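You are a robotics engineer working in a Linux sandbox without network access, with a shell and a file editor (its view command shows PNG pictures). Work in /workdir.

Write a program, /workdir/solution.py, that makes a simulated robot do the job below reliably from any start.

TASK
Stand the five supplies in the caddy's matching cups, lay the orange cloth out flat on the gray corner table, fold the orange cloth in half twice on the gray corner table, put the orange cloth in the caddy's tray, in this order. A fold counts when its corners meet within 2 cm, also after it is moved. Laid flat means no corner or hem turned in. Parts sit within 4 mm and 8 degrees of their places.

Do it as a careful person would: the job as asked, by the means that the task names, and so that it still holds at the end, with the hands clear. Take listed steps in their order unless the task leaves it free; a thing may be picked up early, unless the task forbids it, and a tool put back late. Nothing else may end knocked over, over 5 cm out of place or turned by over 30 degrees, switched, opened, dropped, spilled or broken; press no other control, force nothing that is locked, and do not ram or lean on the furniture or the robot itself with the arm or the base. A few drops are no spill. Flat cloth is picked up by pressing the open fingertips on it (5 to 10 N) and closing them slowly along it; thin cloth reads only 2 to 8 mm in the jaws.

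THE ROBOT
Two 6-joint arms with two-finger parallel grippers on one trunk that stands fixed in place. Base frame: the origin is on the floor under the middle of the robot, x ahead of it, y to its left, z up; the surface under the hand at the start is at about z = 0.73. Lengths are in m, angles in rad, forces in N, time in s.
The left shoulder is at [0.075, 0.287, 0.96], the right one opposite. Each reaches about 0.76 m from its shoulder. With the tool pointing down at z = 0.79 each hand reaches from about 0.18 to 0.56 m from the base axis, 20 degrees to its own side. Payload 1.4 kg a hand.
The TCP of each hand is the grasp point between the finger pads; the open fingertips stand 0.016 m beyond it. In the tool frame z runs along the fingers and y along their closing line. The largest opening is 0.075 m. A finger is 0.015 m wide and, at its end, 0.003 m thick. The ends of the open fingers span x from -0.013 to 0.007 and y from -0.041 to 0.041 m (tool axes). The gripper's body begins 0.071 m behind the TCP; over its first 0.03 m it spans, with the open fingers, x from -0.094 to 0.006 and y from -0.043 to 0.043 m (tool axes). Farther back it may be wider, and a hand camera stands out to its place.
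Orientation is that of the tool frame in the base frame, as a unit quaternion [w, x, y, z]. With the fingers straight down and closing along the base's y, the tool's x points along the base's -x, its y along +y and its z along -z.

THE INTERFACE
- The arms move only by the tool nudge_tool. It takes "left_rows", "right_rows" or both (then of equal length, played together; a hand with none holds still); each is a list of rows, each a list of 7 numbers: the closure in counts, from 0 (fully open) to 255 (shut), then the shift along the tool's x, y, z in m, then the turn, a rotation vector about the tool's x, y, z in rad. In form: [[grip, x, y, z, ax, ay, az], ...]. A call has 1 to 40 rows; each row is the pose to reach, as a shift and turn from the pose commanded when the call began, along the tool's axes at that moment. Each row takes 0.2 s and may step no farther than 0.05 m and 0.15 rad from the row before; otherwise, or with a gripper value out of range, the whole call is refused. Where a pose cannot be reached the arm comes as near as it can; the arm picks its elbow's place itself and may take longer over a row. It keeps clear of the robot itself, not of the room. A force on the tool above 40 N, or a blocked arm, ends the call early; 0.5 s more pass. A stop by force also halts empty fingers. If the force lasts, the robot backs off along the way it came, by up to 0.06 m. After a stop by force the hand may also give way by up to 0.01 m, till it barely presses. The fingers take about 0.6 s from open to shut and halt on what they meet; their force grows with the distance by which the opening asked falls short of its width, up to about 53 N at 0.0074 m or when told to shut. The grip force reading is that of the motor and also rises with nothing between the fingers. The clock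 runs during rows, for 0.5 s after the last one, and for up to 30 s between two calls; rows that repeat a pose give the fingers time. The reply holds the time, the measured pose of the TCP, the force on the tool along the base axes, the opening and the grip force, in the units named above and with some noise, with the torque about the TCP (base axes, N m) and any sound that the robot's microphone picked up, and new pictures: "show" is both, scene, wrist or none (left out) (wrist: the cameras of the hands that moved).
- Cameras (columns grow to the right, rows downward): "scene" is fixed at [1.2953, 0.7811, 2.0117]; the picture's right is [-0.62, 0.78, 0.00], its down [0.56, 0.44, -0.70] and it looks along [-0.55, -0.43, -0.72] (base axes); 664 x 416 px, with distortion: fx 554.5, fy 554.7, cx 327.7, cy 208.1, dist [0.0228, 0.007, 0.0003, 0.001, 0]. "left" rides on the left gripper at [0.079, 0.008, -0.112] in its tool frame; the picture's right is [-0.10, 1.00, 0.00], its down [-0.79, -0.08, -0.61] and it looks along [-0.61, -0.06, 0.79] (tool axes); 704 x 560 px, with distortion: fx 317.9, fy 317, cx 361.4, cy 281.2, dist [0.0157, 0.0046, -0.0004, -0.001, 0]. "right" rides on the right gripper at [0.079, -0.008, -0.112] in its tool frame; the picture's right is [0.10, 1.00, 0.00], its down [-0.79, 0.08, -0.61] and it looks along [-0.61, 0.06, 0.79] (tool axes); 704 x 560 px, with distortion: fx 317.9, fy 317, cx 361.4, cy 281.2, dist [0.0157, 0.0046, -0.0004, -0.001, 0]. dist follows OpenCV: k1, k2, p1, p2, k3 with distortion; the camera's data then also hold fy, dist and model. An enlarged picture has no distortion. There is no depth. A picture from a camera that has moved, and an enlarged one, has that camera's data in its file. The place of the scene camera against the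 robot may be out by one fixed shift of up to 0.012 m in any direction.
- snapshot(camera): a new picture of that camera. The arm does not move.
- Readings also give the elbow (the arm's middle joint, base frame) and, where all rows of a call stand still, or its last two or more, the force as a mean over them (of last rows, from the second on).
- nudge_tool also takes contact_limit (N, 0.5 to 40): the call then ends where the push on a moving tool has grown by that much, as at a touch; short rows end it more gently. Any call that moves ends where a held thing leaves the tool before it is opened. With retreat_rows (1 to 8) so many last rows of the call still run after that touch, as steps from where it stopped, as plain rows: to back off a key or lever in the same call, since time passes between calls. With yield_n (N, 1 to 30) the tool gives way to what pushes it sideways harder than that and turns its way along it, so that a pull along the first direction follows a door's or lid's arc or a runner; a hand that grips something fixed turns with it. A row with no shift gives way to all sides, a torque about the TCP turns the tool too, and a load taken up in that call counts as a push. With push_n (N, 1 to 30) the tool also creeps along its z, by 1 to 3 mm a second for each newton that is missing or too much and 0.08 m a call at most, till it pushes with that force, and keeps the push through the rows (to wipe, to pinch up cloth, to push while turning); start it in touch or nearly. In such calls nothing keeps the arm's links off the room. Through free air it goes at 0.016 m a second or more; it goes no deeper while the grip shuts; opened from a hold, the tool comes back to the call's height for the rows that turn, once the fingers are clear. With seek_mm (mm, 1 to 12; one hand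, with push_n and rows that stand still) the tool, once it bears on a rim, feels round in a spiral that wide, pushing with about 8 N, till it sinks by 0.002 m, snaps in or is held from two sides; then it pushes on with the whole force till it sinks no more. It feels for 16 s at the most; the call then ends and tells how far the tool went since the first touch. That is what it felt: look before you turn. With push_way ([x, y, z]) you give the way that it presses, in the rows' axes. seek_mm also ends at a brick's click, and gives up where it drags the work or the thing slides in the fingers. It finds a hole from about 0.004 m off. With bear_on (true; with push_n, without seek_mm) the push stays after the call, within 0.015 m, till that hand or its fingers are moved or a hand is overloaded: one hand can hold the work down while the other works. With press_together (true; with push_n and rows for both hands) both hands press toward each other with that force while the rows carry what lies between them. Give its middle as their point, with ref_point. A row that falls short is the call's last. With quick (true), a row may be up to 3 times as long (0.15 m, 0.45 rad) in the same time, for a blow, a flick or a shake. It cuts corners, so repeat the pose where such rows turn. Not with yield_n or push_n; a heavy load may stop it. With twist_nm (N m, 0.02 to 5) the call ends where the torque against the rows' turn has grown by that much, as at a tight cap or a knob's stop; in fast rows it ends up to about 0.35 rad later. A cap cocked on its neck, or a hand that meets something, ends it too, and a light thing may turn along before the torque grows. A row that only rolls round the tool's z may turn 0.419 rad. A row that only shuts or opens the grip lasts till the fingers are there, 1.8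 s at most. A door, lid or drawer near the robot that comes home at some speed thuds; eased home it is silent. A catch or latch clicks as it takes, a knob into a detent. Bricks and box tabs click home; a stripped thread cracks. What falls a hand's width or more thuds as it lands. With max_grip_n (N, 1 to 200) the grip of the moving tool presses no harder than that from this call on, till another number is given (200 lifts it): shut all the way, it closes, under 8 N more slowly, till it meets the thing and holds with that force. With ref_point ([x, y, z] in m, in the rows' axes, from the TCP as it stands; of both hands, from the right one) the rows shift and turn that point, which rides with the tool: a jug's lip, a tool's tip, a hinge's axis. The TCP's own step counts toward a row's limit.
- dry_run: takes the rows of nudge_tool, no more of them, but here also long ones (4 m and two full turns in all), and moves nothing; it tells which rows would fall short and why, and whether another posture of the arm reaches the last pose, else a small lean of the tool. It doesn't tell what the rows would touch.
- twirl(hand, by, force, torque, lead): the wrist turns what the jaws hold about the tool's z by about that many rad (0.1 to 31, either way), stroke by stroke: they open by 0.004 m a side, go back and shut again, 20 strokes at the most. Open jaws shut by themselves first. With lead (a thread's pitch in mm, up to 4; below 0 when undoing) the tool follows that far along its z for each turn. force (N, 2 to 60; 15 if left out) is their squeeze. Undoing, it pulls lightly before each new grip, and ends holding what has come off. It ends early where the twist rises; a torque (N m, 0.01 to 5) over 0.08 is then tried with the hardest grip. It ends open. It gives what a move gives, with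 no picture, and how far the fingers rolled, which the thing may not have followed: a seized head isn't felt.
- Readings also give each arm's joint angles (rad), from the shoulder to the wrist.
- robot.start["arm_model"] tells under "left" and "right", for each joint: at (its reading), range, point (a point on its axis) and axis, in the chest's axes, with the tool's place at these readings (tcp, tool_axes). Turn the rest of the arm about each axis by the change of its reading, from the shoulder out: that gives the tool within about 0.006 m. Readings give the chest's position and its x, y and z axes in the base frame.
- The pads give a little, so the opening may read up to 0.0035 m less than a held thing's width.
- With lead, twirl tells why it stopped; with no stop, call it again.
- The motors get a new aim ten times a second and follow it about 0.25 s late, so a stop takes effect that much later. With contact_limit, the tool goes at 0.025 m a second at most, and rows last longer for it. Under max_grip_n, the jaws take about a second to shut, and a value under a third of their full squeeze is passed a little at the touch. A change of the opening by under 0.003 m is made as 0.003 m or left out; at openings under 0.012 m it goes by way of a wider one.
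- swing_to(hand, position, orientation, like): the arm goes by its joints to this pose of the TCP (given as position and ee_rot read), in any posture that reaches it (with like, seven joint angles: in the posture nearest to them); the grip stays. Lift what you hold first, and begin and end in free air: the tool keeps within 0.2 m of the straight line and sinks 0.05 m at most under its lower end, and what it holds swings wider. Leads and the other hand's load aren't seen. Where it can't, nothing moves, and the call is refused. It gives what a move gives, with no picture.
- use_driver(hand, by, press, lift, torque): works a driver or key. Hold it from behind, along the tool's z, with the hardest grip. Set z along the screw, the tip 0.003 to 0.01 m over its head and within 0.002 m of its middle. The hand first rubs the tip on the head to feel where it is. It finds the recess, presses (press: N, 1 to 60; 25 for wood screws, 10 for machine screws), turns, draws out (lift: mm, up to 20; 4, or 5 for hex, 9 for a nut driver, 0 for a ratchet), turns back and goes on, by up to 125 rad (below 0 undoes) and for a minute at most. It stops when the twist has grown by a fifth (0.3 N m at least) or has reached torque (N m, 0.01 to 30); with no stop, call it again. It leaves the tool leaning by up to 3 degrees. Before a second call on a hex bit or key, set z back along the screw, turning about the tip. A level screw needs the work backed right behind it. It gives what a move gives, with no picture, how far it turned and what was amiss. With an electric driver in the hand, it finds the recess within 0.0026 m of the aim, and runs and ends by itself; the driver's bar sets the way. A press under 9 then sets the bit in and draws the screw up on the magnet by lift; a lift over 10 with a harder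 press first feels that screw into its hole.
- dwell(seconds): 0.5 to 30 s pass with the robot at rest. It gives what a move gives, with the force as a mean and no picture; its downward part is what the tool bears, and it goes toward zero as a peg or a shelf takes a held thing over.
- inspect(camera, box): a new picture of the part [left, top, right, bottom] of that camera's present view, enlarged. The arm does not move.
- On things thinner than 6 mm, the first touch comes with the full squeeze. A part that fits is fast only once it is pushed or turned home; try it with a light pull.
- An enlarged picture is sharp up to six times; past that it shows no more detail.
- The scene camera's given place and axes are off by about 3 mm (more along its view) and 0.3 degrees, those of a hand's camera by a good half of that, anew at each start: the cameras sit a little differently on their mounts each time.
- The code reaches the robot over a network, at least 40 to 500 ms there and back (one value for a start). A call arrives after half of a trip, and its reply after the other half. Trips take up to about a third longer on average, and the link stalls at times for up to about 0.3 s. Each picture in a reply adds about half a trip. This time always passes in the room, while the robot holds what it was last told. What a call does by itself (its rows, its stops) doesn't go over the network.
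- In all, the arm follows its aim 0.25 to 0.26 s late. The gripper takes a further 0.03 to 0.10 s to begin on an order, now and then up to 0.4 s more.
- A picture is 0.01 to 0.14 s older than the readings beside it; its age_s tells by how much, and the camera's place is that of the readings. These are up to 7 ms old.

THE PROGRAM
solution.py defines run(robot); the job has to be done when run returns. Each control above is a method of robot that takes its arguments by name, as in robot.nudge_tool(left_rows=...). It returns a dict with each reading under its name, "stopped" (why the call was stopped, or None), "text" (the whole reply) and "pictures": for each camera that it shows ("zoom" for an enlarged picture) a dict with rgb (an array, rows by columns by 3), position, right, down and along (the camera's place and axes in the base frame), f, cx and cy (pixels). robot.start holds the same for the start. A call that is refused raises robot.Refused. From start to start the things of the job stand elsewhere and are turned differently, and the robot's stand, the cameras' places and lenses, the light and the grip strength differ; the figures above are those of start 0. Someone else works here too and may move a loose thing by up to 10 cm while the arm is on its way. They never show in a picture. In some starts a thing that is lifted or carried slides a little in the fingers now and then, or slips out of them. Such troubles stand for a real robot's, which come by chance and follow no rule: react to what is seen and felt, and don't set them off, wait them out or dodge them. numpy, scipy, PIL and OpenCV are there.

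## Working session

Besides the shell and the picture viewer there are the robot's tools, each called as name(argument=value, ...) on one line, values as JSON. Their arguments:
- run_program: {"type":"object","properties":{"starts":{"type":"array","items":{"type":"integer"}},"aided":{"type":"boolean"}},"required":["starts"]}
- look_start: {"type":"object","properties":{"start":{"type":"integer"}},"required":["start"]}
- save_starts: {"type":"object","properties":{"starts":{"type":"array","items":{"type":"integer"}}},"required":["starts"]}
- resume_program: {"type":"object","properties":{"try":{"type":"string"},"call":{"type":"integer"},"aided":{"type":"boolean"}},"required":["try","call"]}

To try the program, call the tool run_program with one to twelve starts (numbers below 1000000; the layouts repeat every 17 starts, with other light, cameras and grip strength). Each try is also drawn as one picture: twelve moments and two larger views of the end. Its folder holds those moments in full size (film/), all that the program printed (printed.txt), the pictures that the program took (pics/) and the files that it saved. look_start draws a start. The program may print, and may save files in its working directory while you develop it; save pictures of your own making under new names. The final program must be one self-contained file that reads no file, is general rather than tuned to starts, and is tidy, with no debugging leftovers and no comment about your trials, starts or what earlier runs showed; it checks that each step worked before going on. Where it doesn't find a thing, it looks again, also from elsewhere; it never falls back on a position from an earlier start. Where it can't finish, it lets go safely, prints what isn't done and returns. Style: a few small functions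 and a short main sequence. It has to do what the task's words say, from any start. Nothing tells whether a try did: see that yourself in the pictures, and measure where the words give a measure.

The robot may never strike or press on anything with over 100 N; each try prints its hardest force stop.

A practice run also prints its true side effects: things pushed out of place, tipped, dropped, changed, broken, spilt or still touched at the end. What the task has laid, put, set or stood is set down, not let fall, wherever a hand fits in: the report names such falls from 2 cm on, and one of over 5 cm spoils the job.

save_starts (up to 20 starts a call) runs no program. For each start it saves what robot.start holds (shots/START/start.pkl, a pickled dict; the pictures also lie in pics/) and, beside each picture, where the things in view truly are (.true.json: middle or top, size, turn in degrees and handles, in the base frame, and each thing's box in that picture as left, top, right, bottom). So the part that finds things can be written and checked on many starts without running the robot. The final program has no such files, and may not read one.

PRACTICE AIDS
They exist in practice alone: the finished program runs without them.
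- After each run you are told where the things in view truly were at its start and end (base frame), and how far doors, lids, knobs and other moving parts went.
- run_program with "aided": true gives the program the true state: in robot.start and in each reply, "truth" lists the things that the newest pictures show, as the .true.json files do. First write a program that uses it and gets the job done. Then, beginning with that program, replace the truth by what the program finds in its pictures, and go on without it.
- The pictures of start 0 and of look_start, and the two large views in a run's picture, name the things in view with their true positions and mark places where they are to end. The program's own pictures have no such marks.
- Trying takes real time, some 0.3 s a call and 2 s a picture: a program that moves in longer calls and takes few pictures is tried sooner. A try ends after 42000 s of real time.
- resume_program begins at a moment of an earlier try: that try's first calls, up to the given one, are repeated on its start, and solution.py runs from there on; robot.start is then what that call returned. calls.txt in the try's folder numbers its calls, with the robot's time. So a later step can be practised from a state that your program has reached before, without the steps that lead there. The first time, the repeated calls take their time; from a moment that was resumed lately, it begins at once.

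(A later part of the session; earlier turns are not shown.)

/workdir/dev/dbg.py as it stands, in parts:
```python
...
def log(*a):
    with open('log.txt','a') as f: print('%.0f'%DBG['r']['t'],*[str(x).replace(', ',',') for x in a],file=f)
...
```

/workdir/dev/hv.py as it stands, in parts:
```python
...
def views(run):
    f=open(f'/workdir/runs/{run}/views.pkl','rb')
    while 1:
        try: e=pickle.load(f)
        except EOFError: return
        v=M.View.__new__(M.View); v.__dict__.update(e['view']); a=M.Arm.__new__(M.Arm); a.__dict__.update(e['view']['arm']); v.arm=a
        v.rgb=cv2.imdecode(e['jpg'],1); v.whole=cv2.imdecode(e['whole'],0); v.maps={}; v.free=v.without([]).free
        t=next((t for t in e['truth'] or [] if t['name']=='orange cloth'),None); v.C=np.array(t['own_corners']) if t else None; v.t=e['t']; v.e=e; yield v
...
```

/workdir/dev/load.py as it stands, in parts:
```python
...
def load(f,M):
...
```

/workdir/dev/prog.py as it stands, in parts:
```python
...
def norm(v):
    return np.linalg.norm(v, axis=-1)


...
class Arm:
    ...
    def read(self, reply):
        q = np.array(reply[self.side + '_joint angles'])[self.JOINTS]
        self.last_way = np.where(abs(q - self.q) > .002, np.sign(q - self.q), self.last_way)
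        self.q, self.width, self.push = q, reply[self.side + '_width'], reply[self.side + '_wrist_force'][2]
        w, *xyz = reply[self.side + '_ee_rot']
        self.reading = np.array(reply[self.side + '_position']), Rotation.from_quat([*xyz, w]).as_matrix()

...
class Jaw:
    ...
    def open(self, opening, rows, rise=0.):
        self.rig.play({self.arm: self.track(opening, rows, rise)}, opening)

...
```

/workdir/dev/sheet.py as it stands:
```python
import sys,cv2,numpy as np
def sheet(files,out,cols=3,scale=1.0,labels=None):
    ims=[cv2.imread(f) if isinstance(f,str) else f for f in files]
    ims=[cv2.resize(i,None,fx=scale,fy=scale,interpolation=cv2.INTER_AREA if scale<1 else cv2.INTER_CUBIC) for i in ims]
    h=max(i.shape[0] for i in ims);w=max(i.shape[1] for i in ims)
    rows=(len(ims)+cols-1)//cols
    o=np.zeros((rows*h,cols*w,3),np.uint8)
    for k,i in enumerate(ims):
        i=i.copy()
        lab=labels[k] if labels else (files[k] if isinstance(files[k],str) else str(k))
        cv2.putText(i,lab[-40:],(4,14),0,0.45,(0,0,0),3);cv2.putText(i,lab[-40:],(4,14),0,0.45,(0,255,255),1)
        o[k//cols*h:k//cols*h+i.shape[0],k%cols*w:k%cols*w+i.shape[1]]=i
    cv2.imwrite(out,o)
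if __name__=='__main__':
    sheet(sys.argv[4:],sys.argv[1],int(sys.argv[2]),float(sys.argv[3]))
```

```bash
cd /workdir; ls -l --time-style=full-iso runs/04[34]_start*/film.png runs/040_start*/film.png | awk '{print $7,$9}' | cut -c1-60; python dev/z4.py 043; cat dev/z4.py
```

```text
00:00:00.000000000 runs/040_start409/film.png
00:00:00.000000000 runs/040_start427/film.png
00:00:00.000000000 runs/040_start430/film.png
00:00:00.000000000 runs/040_start453/film.png
00:00:00.000000000 runs/040_start471/film.png
00:00:00.000000000 runs/040_start491/film.png
00:00:00.000000000 runs/040_start496/film.png
00:00:00.000000000 runs/040_start514/film.png
00:00:00.000000000 runs/040_start534/film.png
00:00:00.000000000 runs/040_start553/film.png
00:00:00.000000000 runs/040_start571/film.png
00:00:00.000000000 runs/040_start594/film.png
00:00:00.000000000 runs/043_start627/film.png
00:00:00.000000000 runs/043_start629/film.png
00:00:00.000000000 runs/043_start632/film.png
00:00:00.000000000 runs/043_start633/film.png
00:00:00.000000000 runs/043_start634/film.png
00:00:00.000000000 runs/043_start635/film.png
00:00:00.000000000 runs/043_start636/film.png
00:00:00.000000000 runs/043_start637/film.png
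00:00:00.000000000 runs/043_start638/film.png
00:00:00.000000000 runs/043_start639/film.png
00:00:00.000000000 runs/043_start640/film.png
00:00:00.000000000 runs/043_start641/film.png
00:00:00.000000000 runs/044_start629/film.png
00:00:00.000000000 runs/044_start635/film.png
00:00:00.000000000 runs/044_start638/film.png
00:00:00.000000000 runs/044_start640/film.png
00:00:00.000000000 runs/044_start642/film.png
00:00:00.000000000 runs/044_start643/film.png
043_start627 flap [34. 19.] A0 [-10.  24.  22.] A [-8. 17. 20.] T [14. 16. 24.] h 25.0 land [38. 24.] bot [40. 22.] off [-2.  2.] go [ 1. -2.] ci [-8,-1] top 31
043_start629 flap [30. 21.] A0 [-24.  18.  24.] A [-20.  15.  25.] T [ 7. 15. 25.] h 24.0 land [22. 29.] bot [28. 22.] off [-5.  7.] go [ 0. -2.] ci [3,3] top 27
043_start632 flap [34. 23.] A0 [-26.  25.   4.] A [-12.  26.  12.] T [17. 25. 16.] h 24.0 land [42. 26.] bot [38. 24.] off [5. 2.] go [0. 0.] ci [-6,3] top 27
043_start633 flap [34. 22.] A0 [-25.  32.  15.] A [-22.  27.  19.] T [ 8. 28. 22.] h 25.0 land [32. 34.] bot [34. 32.] off [-2.  2.] go [0. 1.] ci [1,-4] top 31
043_start634 flap [34. 21.] A0 [-24.  34.  16.] A [-18.  28.  16.] T [ 8. 28. 21.] h 25.0 land [30. 34.] bot [35. 32.] off [-6.  2.] go [ 1. -1.] ci [0,-8] top 27
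043_start635 flap [33. 21.] A0 [-24.  28.  16.] A [-14.  26.  20.] T [13. 27. 21.] h 25.0 land [30. 36.] bot [31. 22.] off [-0. 14.] go [-1. -2.] ci [0,0] top 31
043_start636 flap [33. 22.] A0 [-24.  27.   9.] A [-14.  24.  16.] T [10. 23. 18.] h 25.0 land [28. 28.] bot [28. 26.] off [0. 2.] go [ 0. -1.] ci [0,3] top 27
043_start637 flap [32. 26.] A0 [-20.  33.   4.] A [-10.  34.   7.] T [17. 36. 18.] h 24.0 land [40. 38.] bot [38. 34.] off [2. 4.] go [1. 1.] ci [-6,-3] top 31
043_start638 flap [34. 21.] A0 [-22.  28.  15.] A [-16.  26.  18.] T [12. 26. 25.] h 25.0 land [33. 37.] bot [34. 24.] off [-2. 13.] go [ 1. -1.] ci [0,0] top 29
043_start639 flap [33. 22.] A0 [-21.  29.  12.] A [-10.  28.  17.] T [14. 27. 20.] h 25.0 land [39. 28.] bot [35. 26.] off [4. 2.] go [0. 0.] ci [-3,0] top 30
043_start640 flap [32. 22.] A0 [-26.  30.  12.] A [-17.  27.  12.] T [ 6. 28. 20.] h 25.0 land [38. 32.] bot [38. 18.] off [-1. 14.] go [ 4. -5.] ci [-2,-3] top 25
043_start641 flap [34. 22.] A0 [-22.  30.   8.] A [-12.  31.  18.] T [18. 30. 20.] h 24.0 land [34. 36.] bot [36. 26.] off [-2.  9.] go [ 1. -4.] ci [-3,-2] top 34
[ 34.  22. -24.  29.  14. -14.  27.  18.  12.  27.  21.  34.  33.  35.  25.  -1.   3.]
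[1. 1. 3. 4. 6. 4. 2. 3. 7. 2. 3. 7. 6. 4. 4. 1. 2.]
import glob,re,sys,numpy as np
np.set_printoptions(precision=0,suppress=True,linewidth=220)
R=[]
for run in sys.argv[1:]:
    for d in sorted(glob.glob(f'runs/{run}_start*')):
        try: L=open(d+'/log.txt').read()
        except: continue
        if 'opened' not in L: continue
        f=lambda p:np.array(eval(re.findall(p,L)[-1]),float)
        flap=f(r'flap (\[.*?\])'); A=f(r'clamped.* A (\[\[.*?\]\])'); A0=f(r'traced.* A (\[\[.*?\]\])'); T=f(r'opening.* T (\[\[.*?\]\])'); O=f(r'opened (\[\[.*?\]\])'); h=f(r'opening h (\d+)'); go=f(r'go (\[.*?\])'); ci=re.findall(r' ci \[(\[.*?\]|None)\] ',L)[-1]
        top,bot=O[:2].mean(0),O[2:].mean(0); t=int(re.findall(r'fold2 .* top (\d+)',L)[-1])
        print(d[5:].ljust(12),'flap',flap,'A0',A0.mean(0),'A',A.mean(0),'T',T.mean(0),'h',h,'land',top[:2],'bot',bot[:2],'off',(top-bot)[:2],'go',go,'ci',ci,'top',t)
        R.append(np.r_[flap,A0.mean(0),A.mean(0),T.mean(0),top[:2],bot[:2],(top-bot)[:2]])
R=np.array(R); print(np.median(R,0)); print(1.48*np.median(abs(R-np.median(R,0)),0).round(1))
```

```bash
cd /workdir; cat dev/y11.py; cat > dev/z11.py <<'E'
import glob,re,sys,numpy as np,itertools
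np.set_printoptions(precision=1,suppress=True,linewidth=220)
rot=lambda a:np.array([[np.cos(a),-np.sin(a)],[np.sin(a),np.cos(a)]])
D=[]
for run,base in (('043',(-3.,-8.)),('044',(0,0))):
    for d in sorted(glob.glob(f'runs/{run}_start*')):
        if d.endswith('043_start640'): continue
        L=open(d+'/log.txt').read()
        g=lambda k:np.array(eval(re.findall(k+r' =\S+ (\[\[.*?\]\])',L)[-1]),float)
        F,T,Y=g('fold2'),g('turned'),g('tray')
        ang=lambda C:np.arctan2(*(C[0]-C[1])[1::-1])
        D.append((run,F,T,Y,d))
        print(d,F[:,:2].ravel(),T[:,:2].ravel(),Y[:,:2].ravel())
E
python dev/z11.py; grep -n "def show" -A12 dev/log2.py
```

```text
import glob,re,sys,numpy as np
np.set_printoptions(precision=1,suppress=True,linewidth=200)
for run in sys.argv[1:]:
    R=[]
    for d in sorted(glob.glob(f'runs/{run}_start*')):
        try: L=open(d+'/log.txt').read()
        except: continue
        o=[]
        for tag in('fold2','turned','tray'):
            m=re.findall(tag+r' =(\d+)/\d+ (\[\[.*?\]\])',L)
            if m:
                C=np.array(eval(m[-1][1]),float); o.append((int(m[-1][0]),(C[:2].mean(0)-C[2:].mean(0))[:2],(C[1]-C[0])[:2],(C[3]-C[2])[:2]))
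        if o: print(d[5:],*[f'| {a} off{b} top{c} bot{e}' for a,b,c,e in o]); R.append(np.r_[o[0][1],o[0][2],o[0][3]])
    print('mean',np.mean(R,0),'sd',np.std(R,0))
runs/043_start627 [ 0. -2. -3.  5. -2. -2.  3.  0.] [ 3. -1. -6.  0.  2. -2.  2.  3.] [ 3.  1. -3.  2.  1. -3. -1.  1.]
runs/043_start629 [ 1. -2. -6.  9.  1. -3.  4. -3.] [  1.   0. -13.  -2.   6.   0.   7.   2.] [ -1.   0. -13.   1.   6.  -2.   7.   0.]
runs/043_start632 [ 3. -4.  2.  5. -5. -2.  0.  0.] [ 4.  2. -6.  3.  1. -5.  0.  1.] [ 2.  2. -8. -4.  5. -1.  3.  3.]
runs/043_start633 [ 1. -5. -3.  7. -1. -1.  2. -1.] [ 5. -1. -9. -1.  2. -1.  3.  2.] [ 5.  0. -8. -2.  2.  0.  2.  1.]
runs/043_start634 [ 1. -5. -6.  7.  2. -1.  4.  0.] [  5.  -2. -10.  -3.   3.   1.   3.   4.] [ 5. -3. -8. -3.  2.  3.  1.  3.]
runs/043_start635 [ 1.  2. -2. 11. -3. -8.  3. -6.] [ -1.   2. -13.   3.   7.  -6.   8.   0.] [ -2.   3. -14.   3.   9.  -4.   9.  -1.]
runs/043_start636 [ 0. -2.  0.  4. -6.  2.  6. -3.] [ 2. -2. -6.  1. -3. -4.  6.  4.] [ 2. -4. -6. -6.  1. -1.  3. 11.]
runs/043_start637 [ 3. -4. -1.  7. -4. -3.  2. -1.] [ 5.  2. -8.  2.  2. -5.  2.  2.] [ 3.  3. -9. -1.  4. -4.  2.  2.]
runs/043_start638 [ 2.  1. -4. 11. -1. -8.  2. -6.] [ -1.   2. -13.   2.   8.  -4.   7.   1.] [ -4.   1. -12.  -8.   9.   3.   6.   5.]
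runs/043_start639 [ 3. -4.  1.  6. -5. -2.  1. -1.] [ 4.  2. -7.  2.  2. -5.  2.  0.] [ 3.  2. -9. -1.  4. -3.  3.  2.]
runs/043_start641 [ 2. -1. -4. 10. -1. -5.  2. -4.] [  1.   1. -12.   0.   5.  -3.   5.   1.] [ -1.   0. -12.  -2.   7.   2.   7.   1.]
runs/044_start629 [ 2. -5. -6.  6.  1. -1.  4. -1.] [  6.  -1. -12.  -2.   3.   1.   4.   3.] [  3.  -1. -11.  -1.   5.  -1.   5.   2.]
runs/044_start635 [ 5. -9.  0.  4. -3.  2. -1.  2.] [10.  2. -7.  1. -2. -2. -2.  1.] [ 9. -1. -3.  4. -3. -1. -3.  0.]
runs/044_start638 [ 4. -8. -1.  4. -3.  1.  1.  2.] [ 8. -1. -7.  0. -1. -2.  0.  2.] [  7.   2.  -8. -14.   2.   5.   0.   8.]
runs/044_start640 [ 3. -5.  0.  6. -4. -1.  0.  1.] [ 5.  1. -9.  2.  1. -3.  2.  1.] [ 3.  0. -8.  0.  3. -2.  1.  2.]
runs/044_start642 [ 5. -9.  2.  2. -5.  3. -2.  5.] [ 7.  2. -5.  2. -1. -3. -2.  0.] [ 8.  2. -8. -3.  0.  1.  0.  1.]
runs/044_start643 [  7. -12.   4.  -1.  -6.   6.  -4.   7.] [14.  2.  1.  3. -8. -3. -8. -1.] [12.  5. -3.  2. -4. -4. -4. -2.]
7:def show(rig,name,c,rad=.125):
8-    C=corners(rig,name,c,rad); m=level(C.mean(0),TABLE); log(name,spread(C),[mm(C[i]-m) for i in(3,0,1,2)],'top',DBG['top']); return C
9-def around(owner,name,before=None,after=None):
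10-    f=getattr(owner,name) if owner else globals()[name]
11-    def g(*a,**k):
12-        before and before(*a,**k)
13-        try: r=f(*a,**k)
14-        except Failed as e:
15-            if DBG.get('e') is not e: log('FAILED in',name,e)
16-            DBG['e']=e; raise
17-        after and after(r,*a,**k); return r
18-    g.__name__=name; setattr(owner,name,g) if owner else globals().__setitem__(name,g)
19-def _seen(c,rig,p):
```

```bash
cd /workdir; cat > dev/z11.py <<'E'
import glob,re,sys,numpy as np,itertools
np.set_printoptions(precision=2,suppress=True,linewidth=220)
rot=lambda a:np.array([[np.cos(a),-np.sin(a)],[np.sin(a),np.cos(a)]])
D=[]
for run in sys.argv[1:]:
    for d in sorted(glob.glob(f'runs/{run}_start*')):
        if d.endswith('043_start640'): continue
        L=open(d+'/log.txt').read()
        g=lambda k:np.array(eval(re.findall(k+r' =\S+ (\[\[.*?\]\])',L)[-1]),float)
        D.append((run,g('fold2'),g('turned'),g('tray')))
off=lambda F:(F[:2].mean(0)-F[2:].mean(0))[:2]
mean={r:np.mean([off(F) for q,F,*_ in D if q==r],0) for r in sys.argv[1:]}; print(mean)
rng=np.random.default_rng(0)
def gap(C): return np.linalg.norm(C[:,None]-C[None],axis=-1).max()
for mx in(-2,0,2,4,6):
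    row=[]
    for my in(-8,-6,-4,-2,0,2):
        ok=[]
        for r,F,T,Y in D:
            for k in range(150):
                r2,F2,*_=D[rng.integers(len(D))]
                d=off(F2)-mean[r2]+[mx,my]+rng.normal(0,1.5,2)-off(F)
                G=[]
                for C,a in((F,0),(T,1.2),(Y,1.45)):
                    C=C.copy(); C[:2,:2]+=rot(a)@d; G.append(gap(C))
                ok.append([G[0]<=20,G[2]<=20,max(G)<=20])
        row.append(np.mean(ok,0))
    print(mx,*row)
E
python dev/z11.py 043 044
```

```text
{'043': array([-0.59,  5.18]), '044': array([ 3.92, -4.42])}
-2 [0.89 0.82 0.76] [0.94 0.83 0.79] [0.97 0.83 0.8 ] [0.99 0.81 0.8 ] [0.99 0.78 0.76] [0.97 0.71 0.69]
0 [0.87 0.84 0.77] [0.94 0.88 0.84] [0.96 0.87 0.84] [0.98 0.85 0.82] [0.99 0.82 0.8 ] [0.99 0.75 0.73]
2 [0.84 0.85 0.76] [0.9  0.89 0.82] [0.95 0.9  0.86] [0.97 0.87 0.84] [0.99 0.85 0.83] [0.99 0.79 0.77]
4 [0.79 0.85 0.72] [0.88 0.89 0.81] [0.92 0.89 0.84] [0.94 0.88 0.84] [0.97 0.85 0.82] [0.98 0.79 0.76]
6 [0.72 0.82 0.66] [0.79 0.86 0.73] [0.88 0.88 0.8 ] [0.91 0.86 0.81] [0.94 0.84 0.8 ] [0.96 0.8  0.76]
```

```bash
cd /workdir; cat dev/z3.py; python dev/sheet.py dev/s1.png 5 0.6 runs/044_start638/z1[0-4]*.jpg runs/043_start638/z1[0-4]*.jpg runs/043_start636/z1[0-4]*.jpg runs/044_start635/z1[0-4]*.jpg
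```

```text
import glob,re,sys,numpy as np
np.set_printoptions(precision=1,suppress=True,linewidth=200)
for run in sys.argv[1:]:
    for d in sorted(glob.glob(f'runs/{run}_start*')):
        try: L=open(d+'/log.txt').read()
        except: continue
        if 'tray =' not in L: continue
        L=L[L.index('OK fold_again'):]
        g=lambda tag:np.array(eval(re.findall(tag+r' =\d+/\d+ (\[\[.*?\]\])',L)[-1]),float)
        def off(C,yaw):
            c,s=np.cos(yaw),np.sin(yaw); o=(C[:2].mean(0)-C[2:].mean(0))[:2]; return np.array([c*o[0]+s*o[1],-s*o[0]+c*o[1]])
        see=re.findall(r'see \[(\d+),(\d+)\] a\d+ \[.*?\] (-?\d+)',L); R=open(d+'/../'+d[5:]+'/printed.txt').read()
        sc=re.findall(r'scoop ([\d.]+) tip (\[.*?\]) moved \[(\[.*?\])',L)[-1]
        import pickle
        f=open(d+'/views.pkl','rb'); e=pickle.load(f); e=pickle.load(f);e=pickle.load(f); yaw=e['state'][2]+np.pi/2
        a=off(g('turned'),np.radians(float(see[0][2]))); b=off(g(' in'),yaw); c=off(g('tray'),yaw)
        print(d[5:],'turned',a,'d_in',b-a,'d_tray',c-b,'| w',sc[0],'tip',sc[1],'moved',sc[2],'gap',re.findall(r'gap (\d+)',L)[-1],'size',see[-1][1],'top',re.findall(r'top (\d+)',L),'yaw %.0f'%np.degrees(yaw))
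```

View /workdir/dev/s1.png

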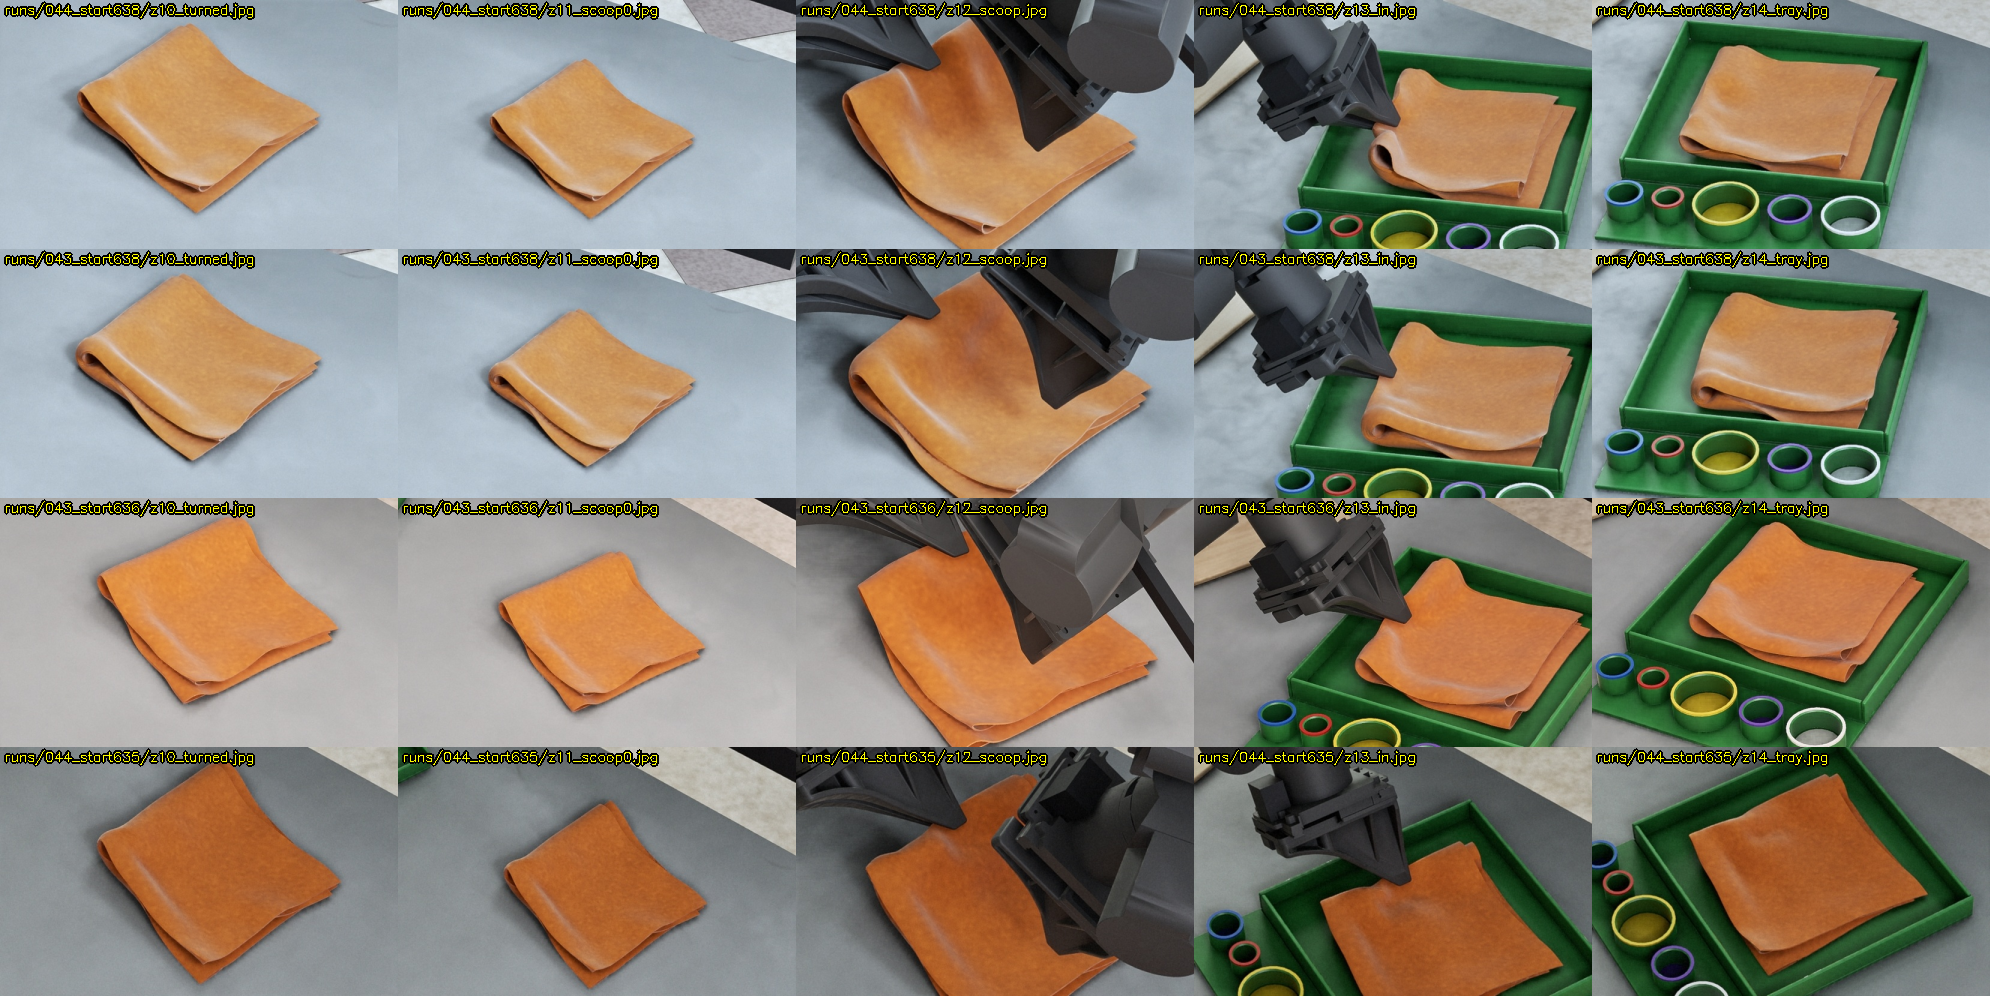

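```bash
cd /workdir; cat > dev/z12.py <<'E'
import glob,re,sys,numpy as np,itertools
np.set_printoptions(precision=2,suppress=True,linewidth=220)
rot=lambda a:np.array([[np.cos(a),-np.sin(a)],[np.sin(a),np.cos(a)]])
import pickle
D=[]
for run in ('043','044'):
    for d in sorted(glob.glob(f'runs/{run}_start*')):
        if d.endswith('043_start640'): continue
        L=open(d+'/log.txt').read()
        g=lambda k:np.array(eval(re.findall(k+r' =\S+ (\[\[.*?\]\])',L)[-1]),float)
        see=re.findall(r'see \[(\d+),(\d+)\] a\d+ \[.*?\] (-?\d+)',L[L.index('fold2'):])
        f=open(d+'/views.pkl','rb'); e=pickle.load(f); e=pickle.load(f);e=pickle.load(f); yaw=e['state'][2]+np.pi
        A=[np.radians(float(see[0][2])),np.radians(float(see[1][2])+90),yaw]
        S=[g(k) for k in('fold2','turned','tray')]
        for C,a in zip(S,A): C[:,:2]=C[:,:2]@rot(a); C[:,:2]-=C[2:,:2].mean(0)
        w=float(re.findall(r'scoop ([\d.]+)',L)[-1])
        D.append((run,*S,w))
        print(d[5:],w,np.degrees(A).round(),'sw',(S[1]-S[0])[:2,:2].round().ravel(),'st',(S[2]-S[1])[:2,:2].round().ravel(),'bot',(S[2]-S[1])[3,:2].round())
print('fold2',np.mean([d[1] for d in D],0)[:,:2].ravel()); print('swivel',np.mean([d[2]-d[1] for d in D],0)[:,:2].ravel(),np.std([d[2]-d[1] for d in D],0)[:,:2].ravel()); print('stow',np.mean([d[3]-d[2] for d in D],0)[:,:2].ravel(),np.std([d[3]-d[2] for d in D],0)[:,:2].ravel())
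off=lambda F:(F[:2].mean(0)-F[2:].mean(0))[:2]
mean={r:np.mean([off(F) for q,F,*_ in D if q==r],0) for r in ('043','044')}; print(mean)
rng=np.random.default_rng(0)
def gap(C): return np.linalg.norm(C[:,None]-C[None],axis=-1).max()
def rate(mx,my,fix=(0,0),thin=False,k=1):
    ok=[]; E=[d for d in D if not thin or d[4]<6]
    for _ in range(3000):
        r,F,T,Y,w=D[rng.integers(len(D))]; r2,F2,*_=D[rng.integers(len(D))]; _,_,T3,Y3,_=E[rng.integers(len(E))]
        d=k*(off(F2)-mean[r2]+rng.normal(0,1.5,2))+[mx,my]-off(F)
        F=F.copy(); F[:2,:2]+=d; Y=T+Y3-T3; Y[:2,:2]+=d; Y[1,:2]+=fix
        ok.append(max(gap(F),gap(Y))<=20)
    return np.mean(ok)
for name,kw in(('as is',{}),('thin',dict(thin=True)),('fix2.6',dict(fix=(0,-2.6))),('fix5',dict(fix=(2,-4.5))),('both',dict(fix=(2,-4.5),thin=True)),('half scatter',dict(k=.5))):
    print(name,max((rate(mx,my,**kw),mx,my) for mx in(2,4) for my in(-5,-3,-1)))
E
python dev/z12.py
```

```text
043_start627 3.5 [ 9. 75. 90.] sw [-1. -0. -0.  1.] st [ 3. -2.  6. -5.] bot [-0.  0.]
043_start629 2.9 [18. 79. 83.] sw [-1.  4. -2.  5.] st [2. 2. 6. 1.] bot [-0. -0.]
043_start632 3.0 [  5.  78. 101.] sw [-1.  1. -1.  2.] st [-3.  4. -6.  5.] bot [-1. -1.]
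043_start633 2.7 [ 11.  78. 108.] sw [-1.  1. -2.  2.] st [-0.  0.  5. -1.] bot [-1.  0.]
043_start634 2.7 [12. 80. 92.] sw [-1.  1. -0.  3.] st [-2. -0.  2. -2.] bot [-1.  0.]
043_start635 3.2 [13. 74. 69.] sw [-1.  1. -2.  3.] st [-1.  3. -3.  2.] bot [-2.  0.]
043_start636 3.1 [ 16.  76. 109.] sw [-1.  0. -2.  3.] st [-7.  4. -7.  4.] bot [0. 0.]
043_start637 3.0 [ 6. 80. 84.] sw [0. 0. 1. 2.] st [ 0.  3. -3.  1.] bot [-1.  1.]
043_start638 2.6 [ 11.  75. 112.] sw [-2.  2. -1.  2.] st [ 0.  3. -2.  2.] bot [-1. -0.]
043_start639 3.0 [ 2. 76. 86.] sw [-0.  2. -1.  2.] st [-2.  2. -4.  3.] bot [0. 0.]
043_start641 3.2 [  8.  78. 103.] sw [-1.  1. -0.  2.] st [-1.  4.  3.  2.] bot [-2. -0.]
044_start629 2.5 [18. 77. 83.] sw [-1.  1. -1.  5.] st [1. 5. 4. 2.] bot [0. 0.]
044_start635 3.6 [ 4. 73. 69.] sw [-0.  1. -2.  3.] st [-2. -1.  4. -4.] bot [-1. -0.]
044_start638 8.8 [ 14.  72. 112.] sw [-1.  2. -3.  4.] st [ -8.   5. -14.  10.] bot [-0.  0.]
044_start640 3.1 [13. 74. 86.] sw [-1.  3. -3.  6.] st [-3.  2. -1. -1.] bot [-0.  1.]
044_start642 10.6 [ 7. 76. 91.] sw [-1.  7. -3.  7.] st [-5. -1. -6.  4.] bot [-1. -1.]
044_start643 3.1 [ 4. 75. 77.] sw [-1. -1. -1.  1.] st [ 2.  6. -2.  8.] bot [ 0. -0.]
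fold2 [ 2.64 -3.7   0.4   7.31 -2.12 -0.03  2.12  0.03]
swivel [-0.8   1.46 -1.48  3.07 -0.02 -0.14  0.02  0.14] [0.49 1.7  1.05 1.6  0.33 0.25 0.33 0.25]
stow [-1.55  2.26 -1.01  1.85  0.65 -0.09 -0.65  0.09] [2.91 2.23 5.27 3.59 0.75 0.44 0.75 0.44]
{'043': array([0.44, 5.36]), '044': array([ 3.51, -4.71])}
as is (np.float64(0.8496666666666667), 4, -3)
thin (np.float64(0.908), 2, -3)
fix2.6 (np.float64(0.897), 4, -3)
fix5 (np.float64(0.928), 2, -3)
both (np.float64(0.965), 2, -1)
half scatter (np.float64(0.939), 4, -3)
```

```bash
cd /workdir; cat dev/hv.py; cat src/e_see.py; grep -h "aim far\|clamped\|see \[3.*\[1\]" runs/044_start629/log.txt runs/044_start635/log.txt | cut -c1-120
```

```text
"""hv.py cols scale run side t0 t1 [more triples]: hand views with true corners"""
import sys; sys.path.insert(0,'/workdir/dev')
import pickle,numpy as np,cv2,importlib.util as I
import prog as M
def views(run):
    f=open(f'/workdir/runs/{run}/views.pkl','rb')
    while 1:
        try: e=pickle.load(f)
        except EOFError: return
        v=M.View.__new__(M.View); v.__dict__.update(e['view']); a=M.Arm.__new__(M.Arm); a.__dict__.update(e['view']['arm']); v.arm=a
        v.rgb=cv2.imdecode(e['jpg'],1); v.whole=cv2.imdecode(e['whole'],0); v.maps={}; v.free=v.without([]).free
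        t=next((t for t in e['truth'] or [] if t['name']=='orange cloth'),None); v.C=np.array(t['own_corners']) if t else None; v.t=e['t']; v.e=e; yield v
def sheet(ims,cols,scale,out='/workdir/dev/s1.png'):
    ims=[cv2.resize(i,None,fx=scale,fy=scale,interpolation=cv2.INTER_AREA) for i in ims]; ims+=[ims[0]*0]*(-len(ims)%cols)
    cv2.imwrite(out,np.vstack([np.hstack(ims[i:i+cols]) for i in range(0,len(ims),cols)]))
def drawn(v,label):
    im=v.rgb[...,::-1].copy()
    if v.C is not None:
        for p in v.project(v.C): cv2.circle(im,tuple(int(np.clip(x,-9999,9999)) for x in p),3,(255,0,0),1)
    cv2.putText(im,label,(5,25),0,.8,(0,255,255),2); return im
if __name__=='__main__':
    cols,scale=int(sys.argv[1]),float(sys.argv[2]); ims=[]
    for spec in sys.argv[3:]:
        run,side,a,b=spec.split(':'); ims+=[drawn(v,f'{run[-6:]} {v.arm.side} {v.t:.0f}') for v in views(run) if v.arm.side[0] in side and float(a)<=v.t<=float(b)]
    sheet(ims,cols,scale)


# ---------------------------------------------------------------- seeing the cloth

SIDE, CLOTH_CELL = .302, .002


def orange_at(view, points):
    """Whether the view shows cloth at the points; it looks paler the more aslant it is seen."""
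    return sample(view.colour('orange'), view.project(points)) > .1 + .45 * unit(view.eye - points)[..., 2]


def depth_in(mask):
    return cv2.distanceTransform(np.uint8(mask), cv2.DIST_L2, 5) * CLOTH_CELL


class Outline:
    """The cloth as the views show it from above. Its corners go round from the near right one to the near left one."""

    def __init__(self, views, z=TABLE + .002):
        grid = plane(z, CLOTH_CELL, (.1, -.5), (.9, .8))
        steepness = np.array([unit(view.eye - grid)[..., 2] ** 3 for view in views])  # seen aslant, wood looks orange too
        seen = np.array([sample(view.free, view.project(grid)) for view in views])
        orange = (steepness * (2 * np.array([orange_at(view, grid) for view in views]) - 1. * seen)).sum(0) > 0
        orange = depth_in(depth_in(~orange) < .009) > .009  # closes the holes that sheen leaves
        labels = cv2.connectedComponents(np.uint8(depth_in(orange) > .016))[1]
        sizes = np.bincount(labels.ravel(), steepness.max(0).ravel(), 2)[1:] * CLOTH_CELL ** 2
        mask = orange & (depth_in(labels != 1 + sizes.argmax()) < .028)
        self.points, self.area, self.found = grid[mask], mask.sum() * CLOTH_CELL ** 2, sizes.max() > .001
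        self.whole = self.found and seen.any(0)[depth_in(~mask) < .005].all()
        if self.found:
            middle, _, angle = cv2.minAreaRect(np.float32(self.points[:, :2]))
            self.middle, self.yaw = level(middle, z), np.radians((angle + 45) % 90 - 45)
            self.corners = np.array([self.points[np.argmax(self.points @ way(self.yaw + k * np.pi / 4))] for k in (-3, -1, 1, 3)])
            self.ahead = unit(np.array([-1, 1, 1, -1]) @ self.corners)
            self.size = np.ptp(self.points @ turn(self.yaw * UP), axis=0)[:2]
            depth = depth_in(mask)
            self.inner = grid[depth > min(.042, .7 * depth.max())]

    def folded(self, times):
        """Whether it has the shape of the flat cloth folded in half so many times."""
        size = SIDE / np.array([1 + (times > 0), 1 + (times > 1)])
        return (abs(np.sort(self.size) - size) < .033).all() and self.area > .84 * size.prod()


def see_cloth(rig, point):
    """Looks down at the cloth with the left hand, from more places if need be, till all its outline has been seen."""
    arm, views = rig.left, []
    arm.opening = 0
    for swing, shift in (-.9, 0), (.3, 0), (-.6, -.15), (0, .1), (-1.2, 0), (0, -.3):
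        aim = level(point, TABLE) + [0, shift, 0]
        heading = heading_of(aim - arm.shoulder)
        if visit(rig, arm, (look_at(aim, heading + swing * less, tilt, distance, .42)
                            for distance in (.45, .4) for less in (1, .6) for tilt in (.1, .3, -.1, .5, .7))):
            views.append(rig.look(arm))
            cloth = Outline(views)
            if cloth.whole:
                rig.cloth = cloth
                return cloth
            if cloth.found:
                point = cloth.points.mean(0) - [0, shift, 0]
    raise Failed('the cloth was not found')


def corner_in(view, near, outward):
    """The cloth's corner that points `outward` near the given point, as this view shows it; or None."""
    grid = level(near, 0) + plane(TABLE + .003, .001, (-.05, -.05), (.05, .05))
    points = grid[cv2.morphologyEx(np.uint8(orange_at(view, grid)), cv2.MORPH_OPEN, np.ones((3, 3))) > 0]
    if len(points) < 100:
        return None
    corner = points[np.argsort(points @ outward)[-4:]].mean(0)
    clear = sample(view.free, view.project(corner + .002 * unit(outward))[None])[0] and abs(corner - near)[:2].max() < .047
    return corner if clear else None


def hem_ends(view, ends, out):
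    """The ends of the hem that faces `out`, found near the given ones; or None."""
    along = unit(ends[1] - ends[0])
    ends = [corner_in(view, end, out + sign * along) for end, sign in zip(ends, (-1, 1))]
    return None if any(end is None for end in ends) else np.array(ends)


def hem_middle(view, ends, out):
    """The middle of that hem, which may be bowed."""
    ends = hem_ends(view, ends, out)
    if ends is None:
        raise Failed('the cloth has moved')
    along = unit(ends[1] - ends[0])
    out, offsets = unit(out - (out @ along) * along), np.r_[-.045:-.024:.005, .025:.046:.005]
    lines = ends.mean(0) + offsets[:, None, None] * along + np.arange(-.03, .03, .001)[:, None] * out
    return ends.mean(0) + (.001 * np.median(orange_at(view, lines).sum(1)) - .03) * out


def gap_before(view, tip, ahead, side):
    """How far a folded edge lies ahead of a fingertip on the table, seen on this side of it."""
    lines = tip + side * np.arange(.005, .03, .005)[:, None, None] * np.cross(ahead, UP) + np.arange(0, .06, .001)[:, None] * ahead
    cloth = np.median(sample(view.colour('any'), view.project(lines)), 0) > .4
    if cloth[0] or not cloth.any():
        raise Failed('the cloth has moved')
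    return .001 * cloth.argmax()
159 see [306,159] a44 [375,141] -10 [1] [[-2,2],[-3,6]]
180 see [306,159] a44 [543,286] -7 [1] [[-2,1],[-3,6]]
247  clamped [2.5,2.5] yaw 1 flap [32,21] span [-4,-90,26] A [[-17,16,22],[-19,25,21]] l6 l6
253   aim far [467,321] go [137,-11] h 101 T [[2,16,22],[-2,24,25]] ci [[-7,8],[-14,5],[-5,6],[-13,2],[5,-2],[4,-3],[6,-
257   aim far [465,334] go [47,12] h 52 T [[5,15,20],[2,24,23]] ci [[2,4]] [2.5,2.5] 
260   aim far [464,337] go [20,5] h 26 T [[5,15,19],[3,24,23]] ci [[1,6]] [2.5,2.5] 
268   aim far [466,343] go [24,0] h 26 T [[5,15,19],[3,24,23]] ci [[3,4]] [22.0,2.5] r11
270   aim far [467,342] go [9,-2] h 23 T [[5,16,19],[3,25,23]] ci [[3,3]] [22.0,2.5] 
272   aim far [467,341] go [0,-4] h 23 T [[5,16,19],[3,24,22]] ci [[3,2]] [22.0,2.5] 
163 see [304,162] a45 [382,183] -5 [1] [[-3,0],[-4,4]]
184 see [307,159] a44 [546,293] -7 [1] [[-3,0],[-4,5]]
252  clamped [2.5,2.4] yaw 1 flap [34,22] span [0,-93,25] A [[-15,20,20],[-17,32,17]] l11 l6
258   aim far [467,322] go [135,-12] h 102 T [[6,34,23],[7,23,23]] ci [[4,-2],[-1,0],[2,-2],None,[1,4],[0,4],[0,3],[0,5]
262   aim far [467,332] go [52,7] h 52 T [[10,22,22],[9,33,23]] ci [[-1,0]] [2.5,2.4] 
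265   aim far [467,335] go [24,3] h 24 T [[10,32,23],[11,20,23]] ci [[-1,2]] [2.4,2.4] 
273   aim far [467,335] go [8,1] h 25 T [[11,21,22],[10,32,23]] ci [[-1,2]] [21.8,2.4] r6
275   aim far [467,335] go [5,0] h 24 T [[10,32,23],[11,21,23]] ci [[-1,2]] [21.8,2.4] 
277   aim far [466,335] go [-1,0] h 25 T [[10,20,22],[9,32,23]] ci [[-2,2]] [21.8,2.4] 
```

```bash
cd /workdir; python dev/hv.py 5 0.55 044_start629:l:252:273 044_start635:l:257:276 044_start629:r:255:275 044_start635:r:255:280
```

```text
(no output)
```

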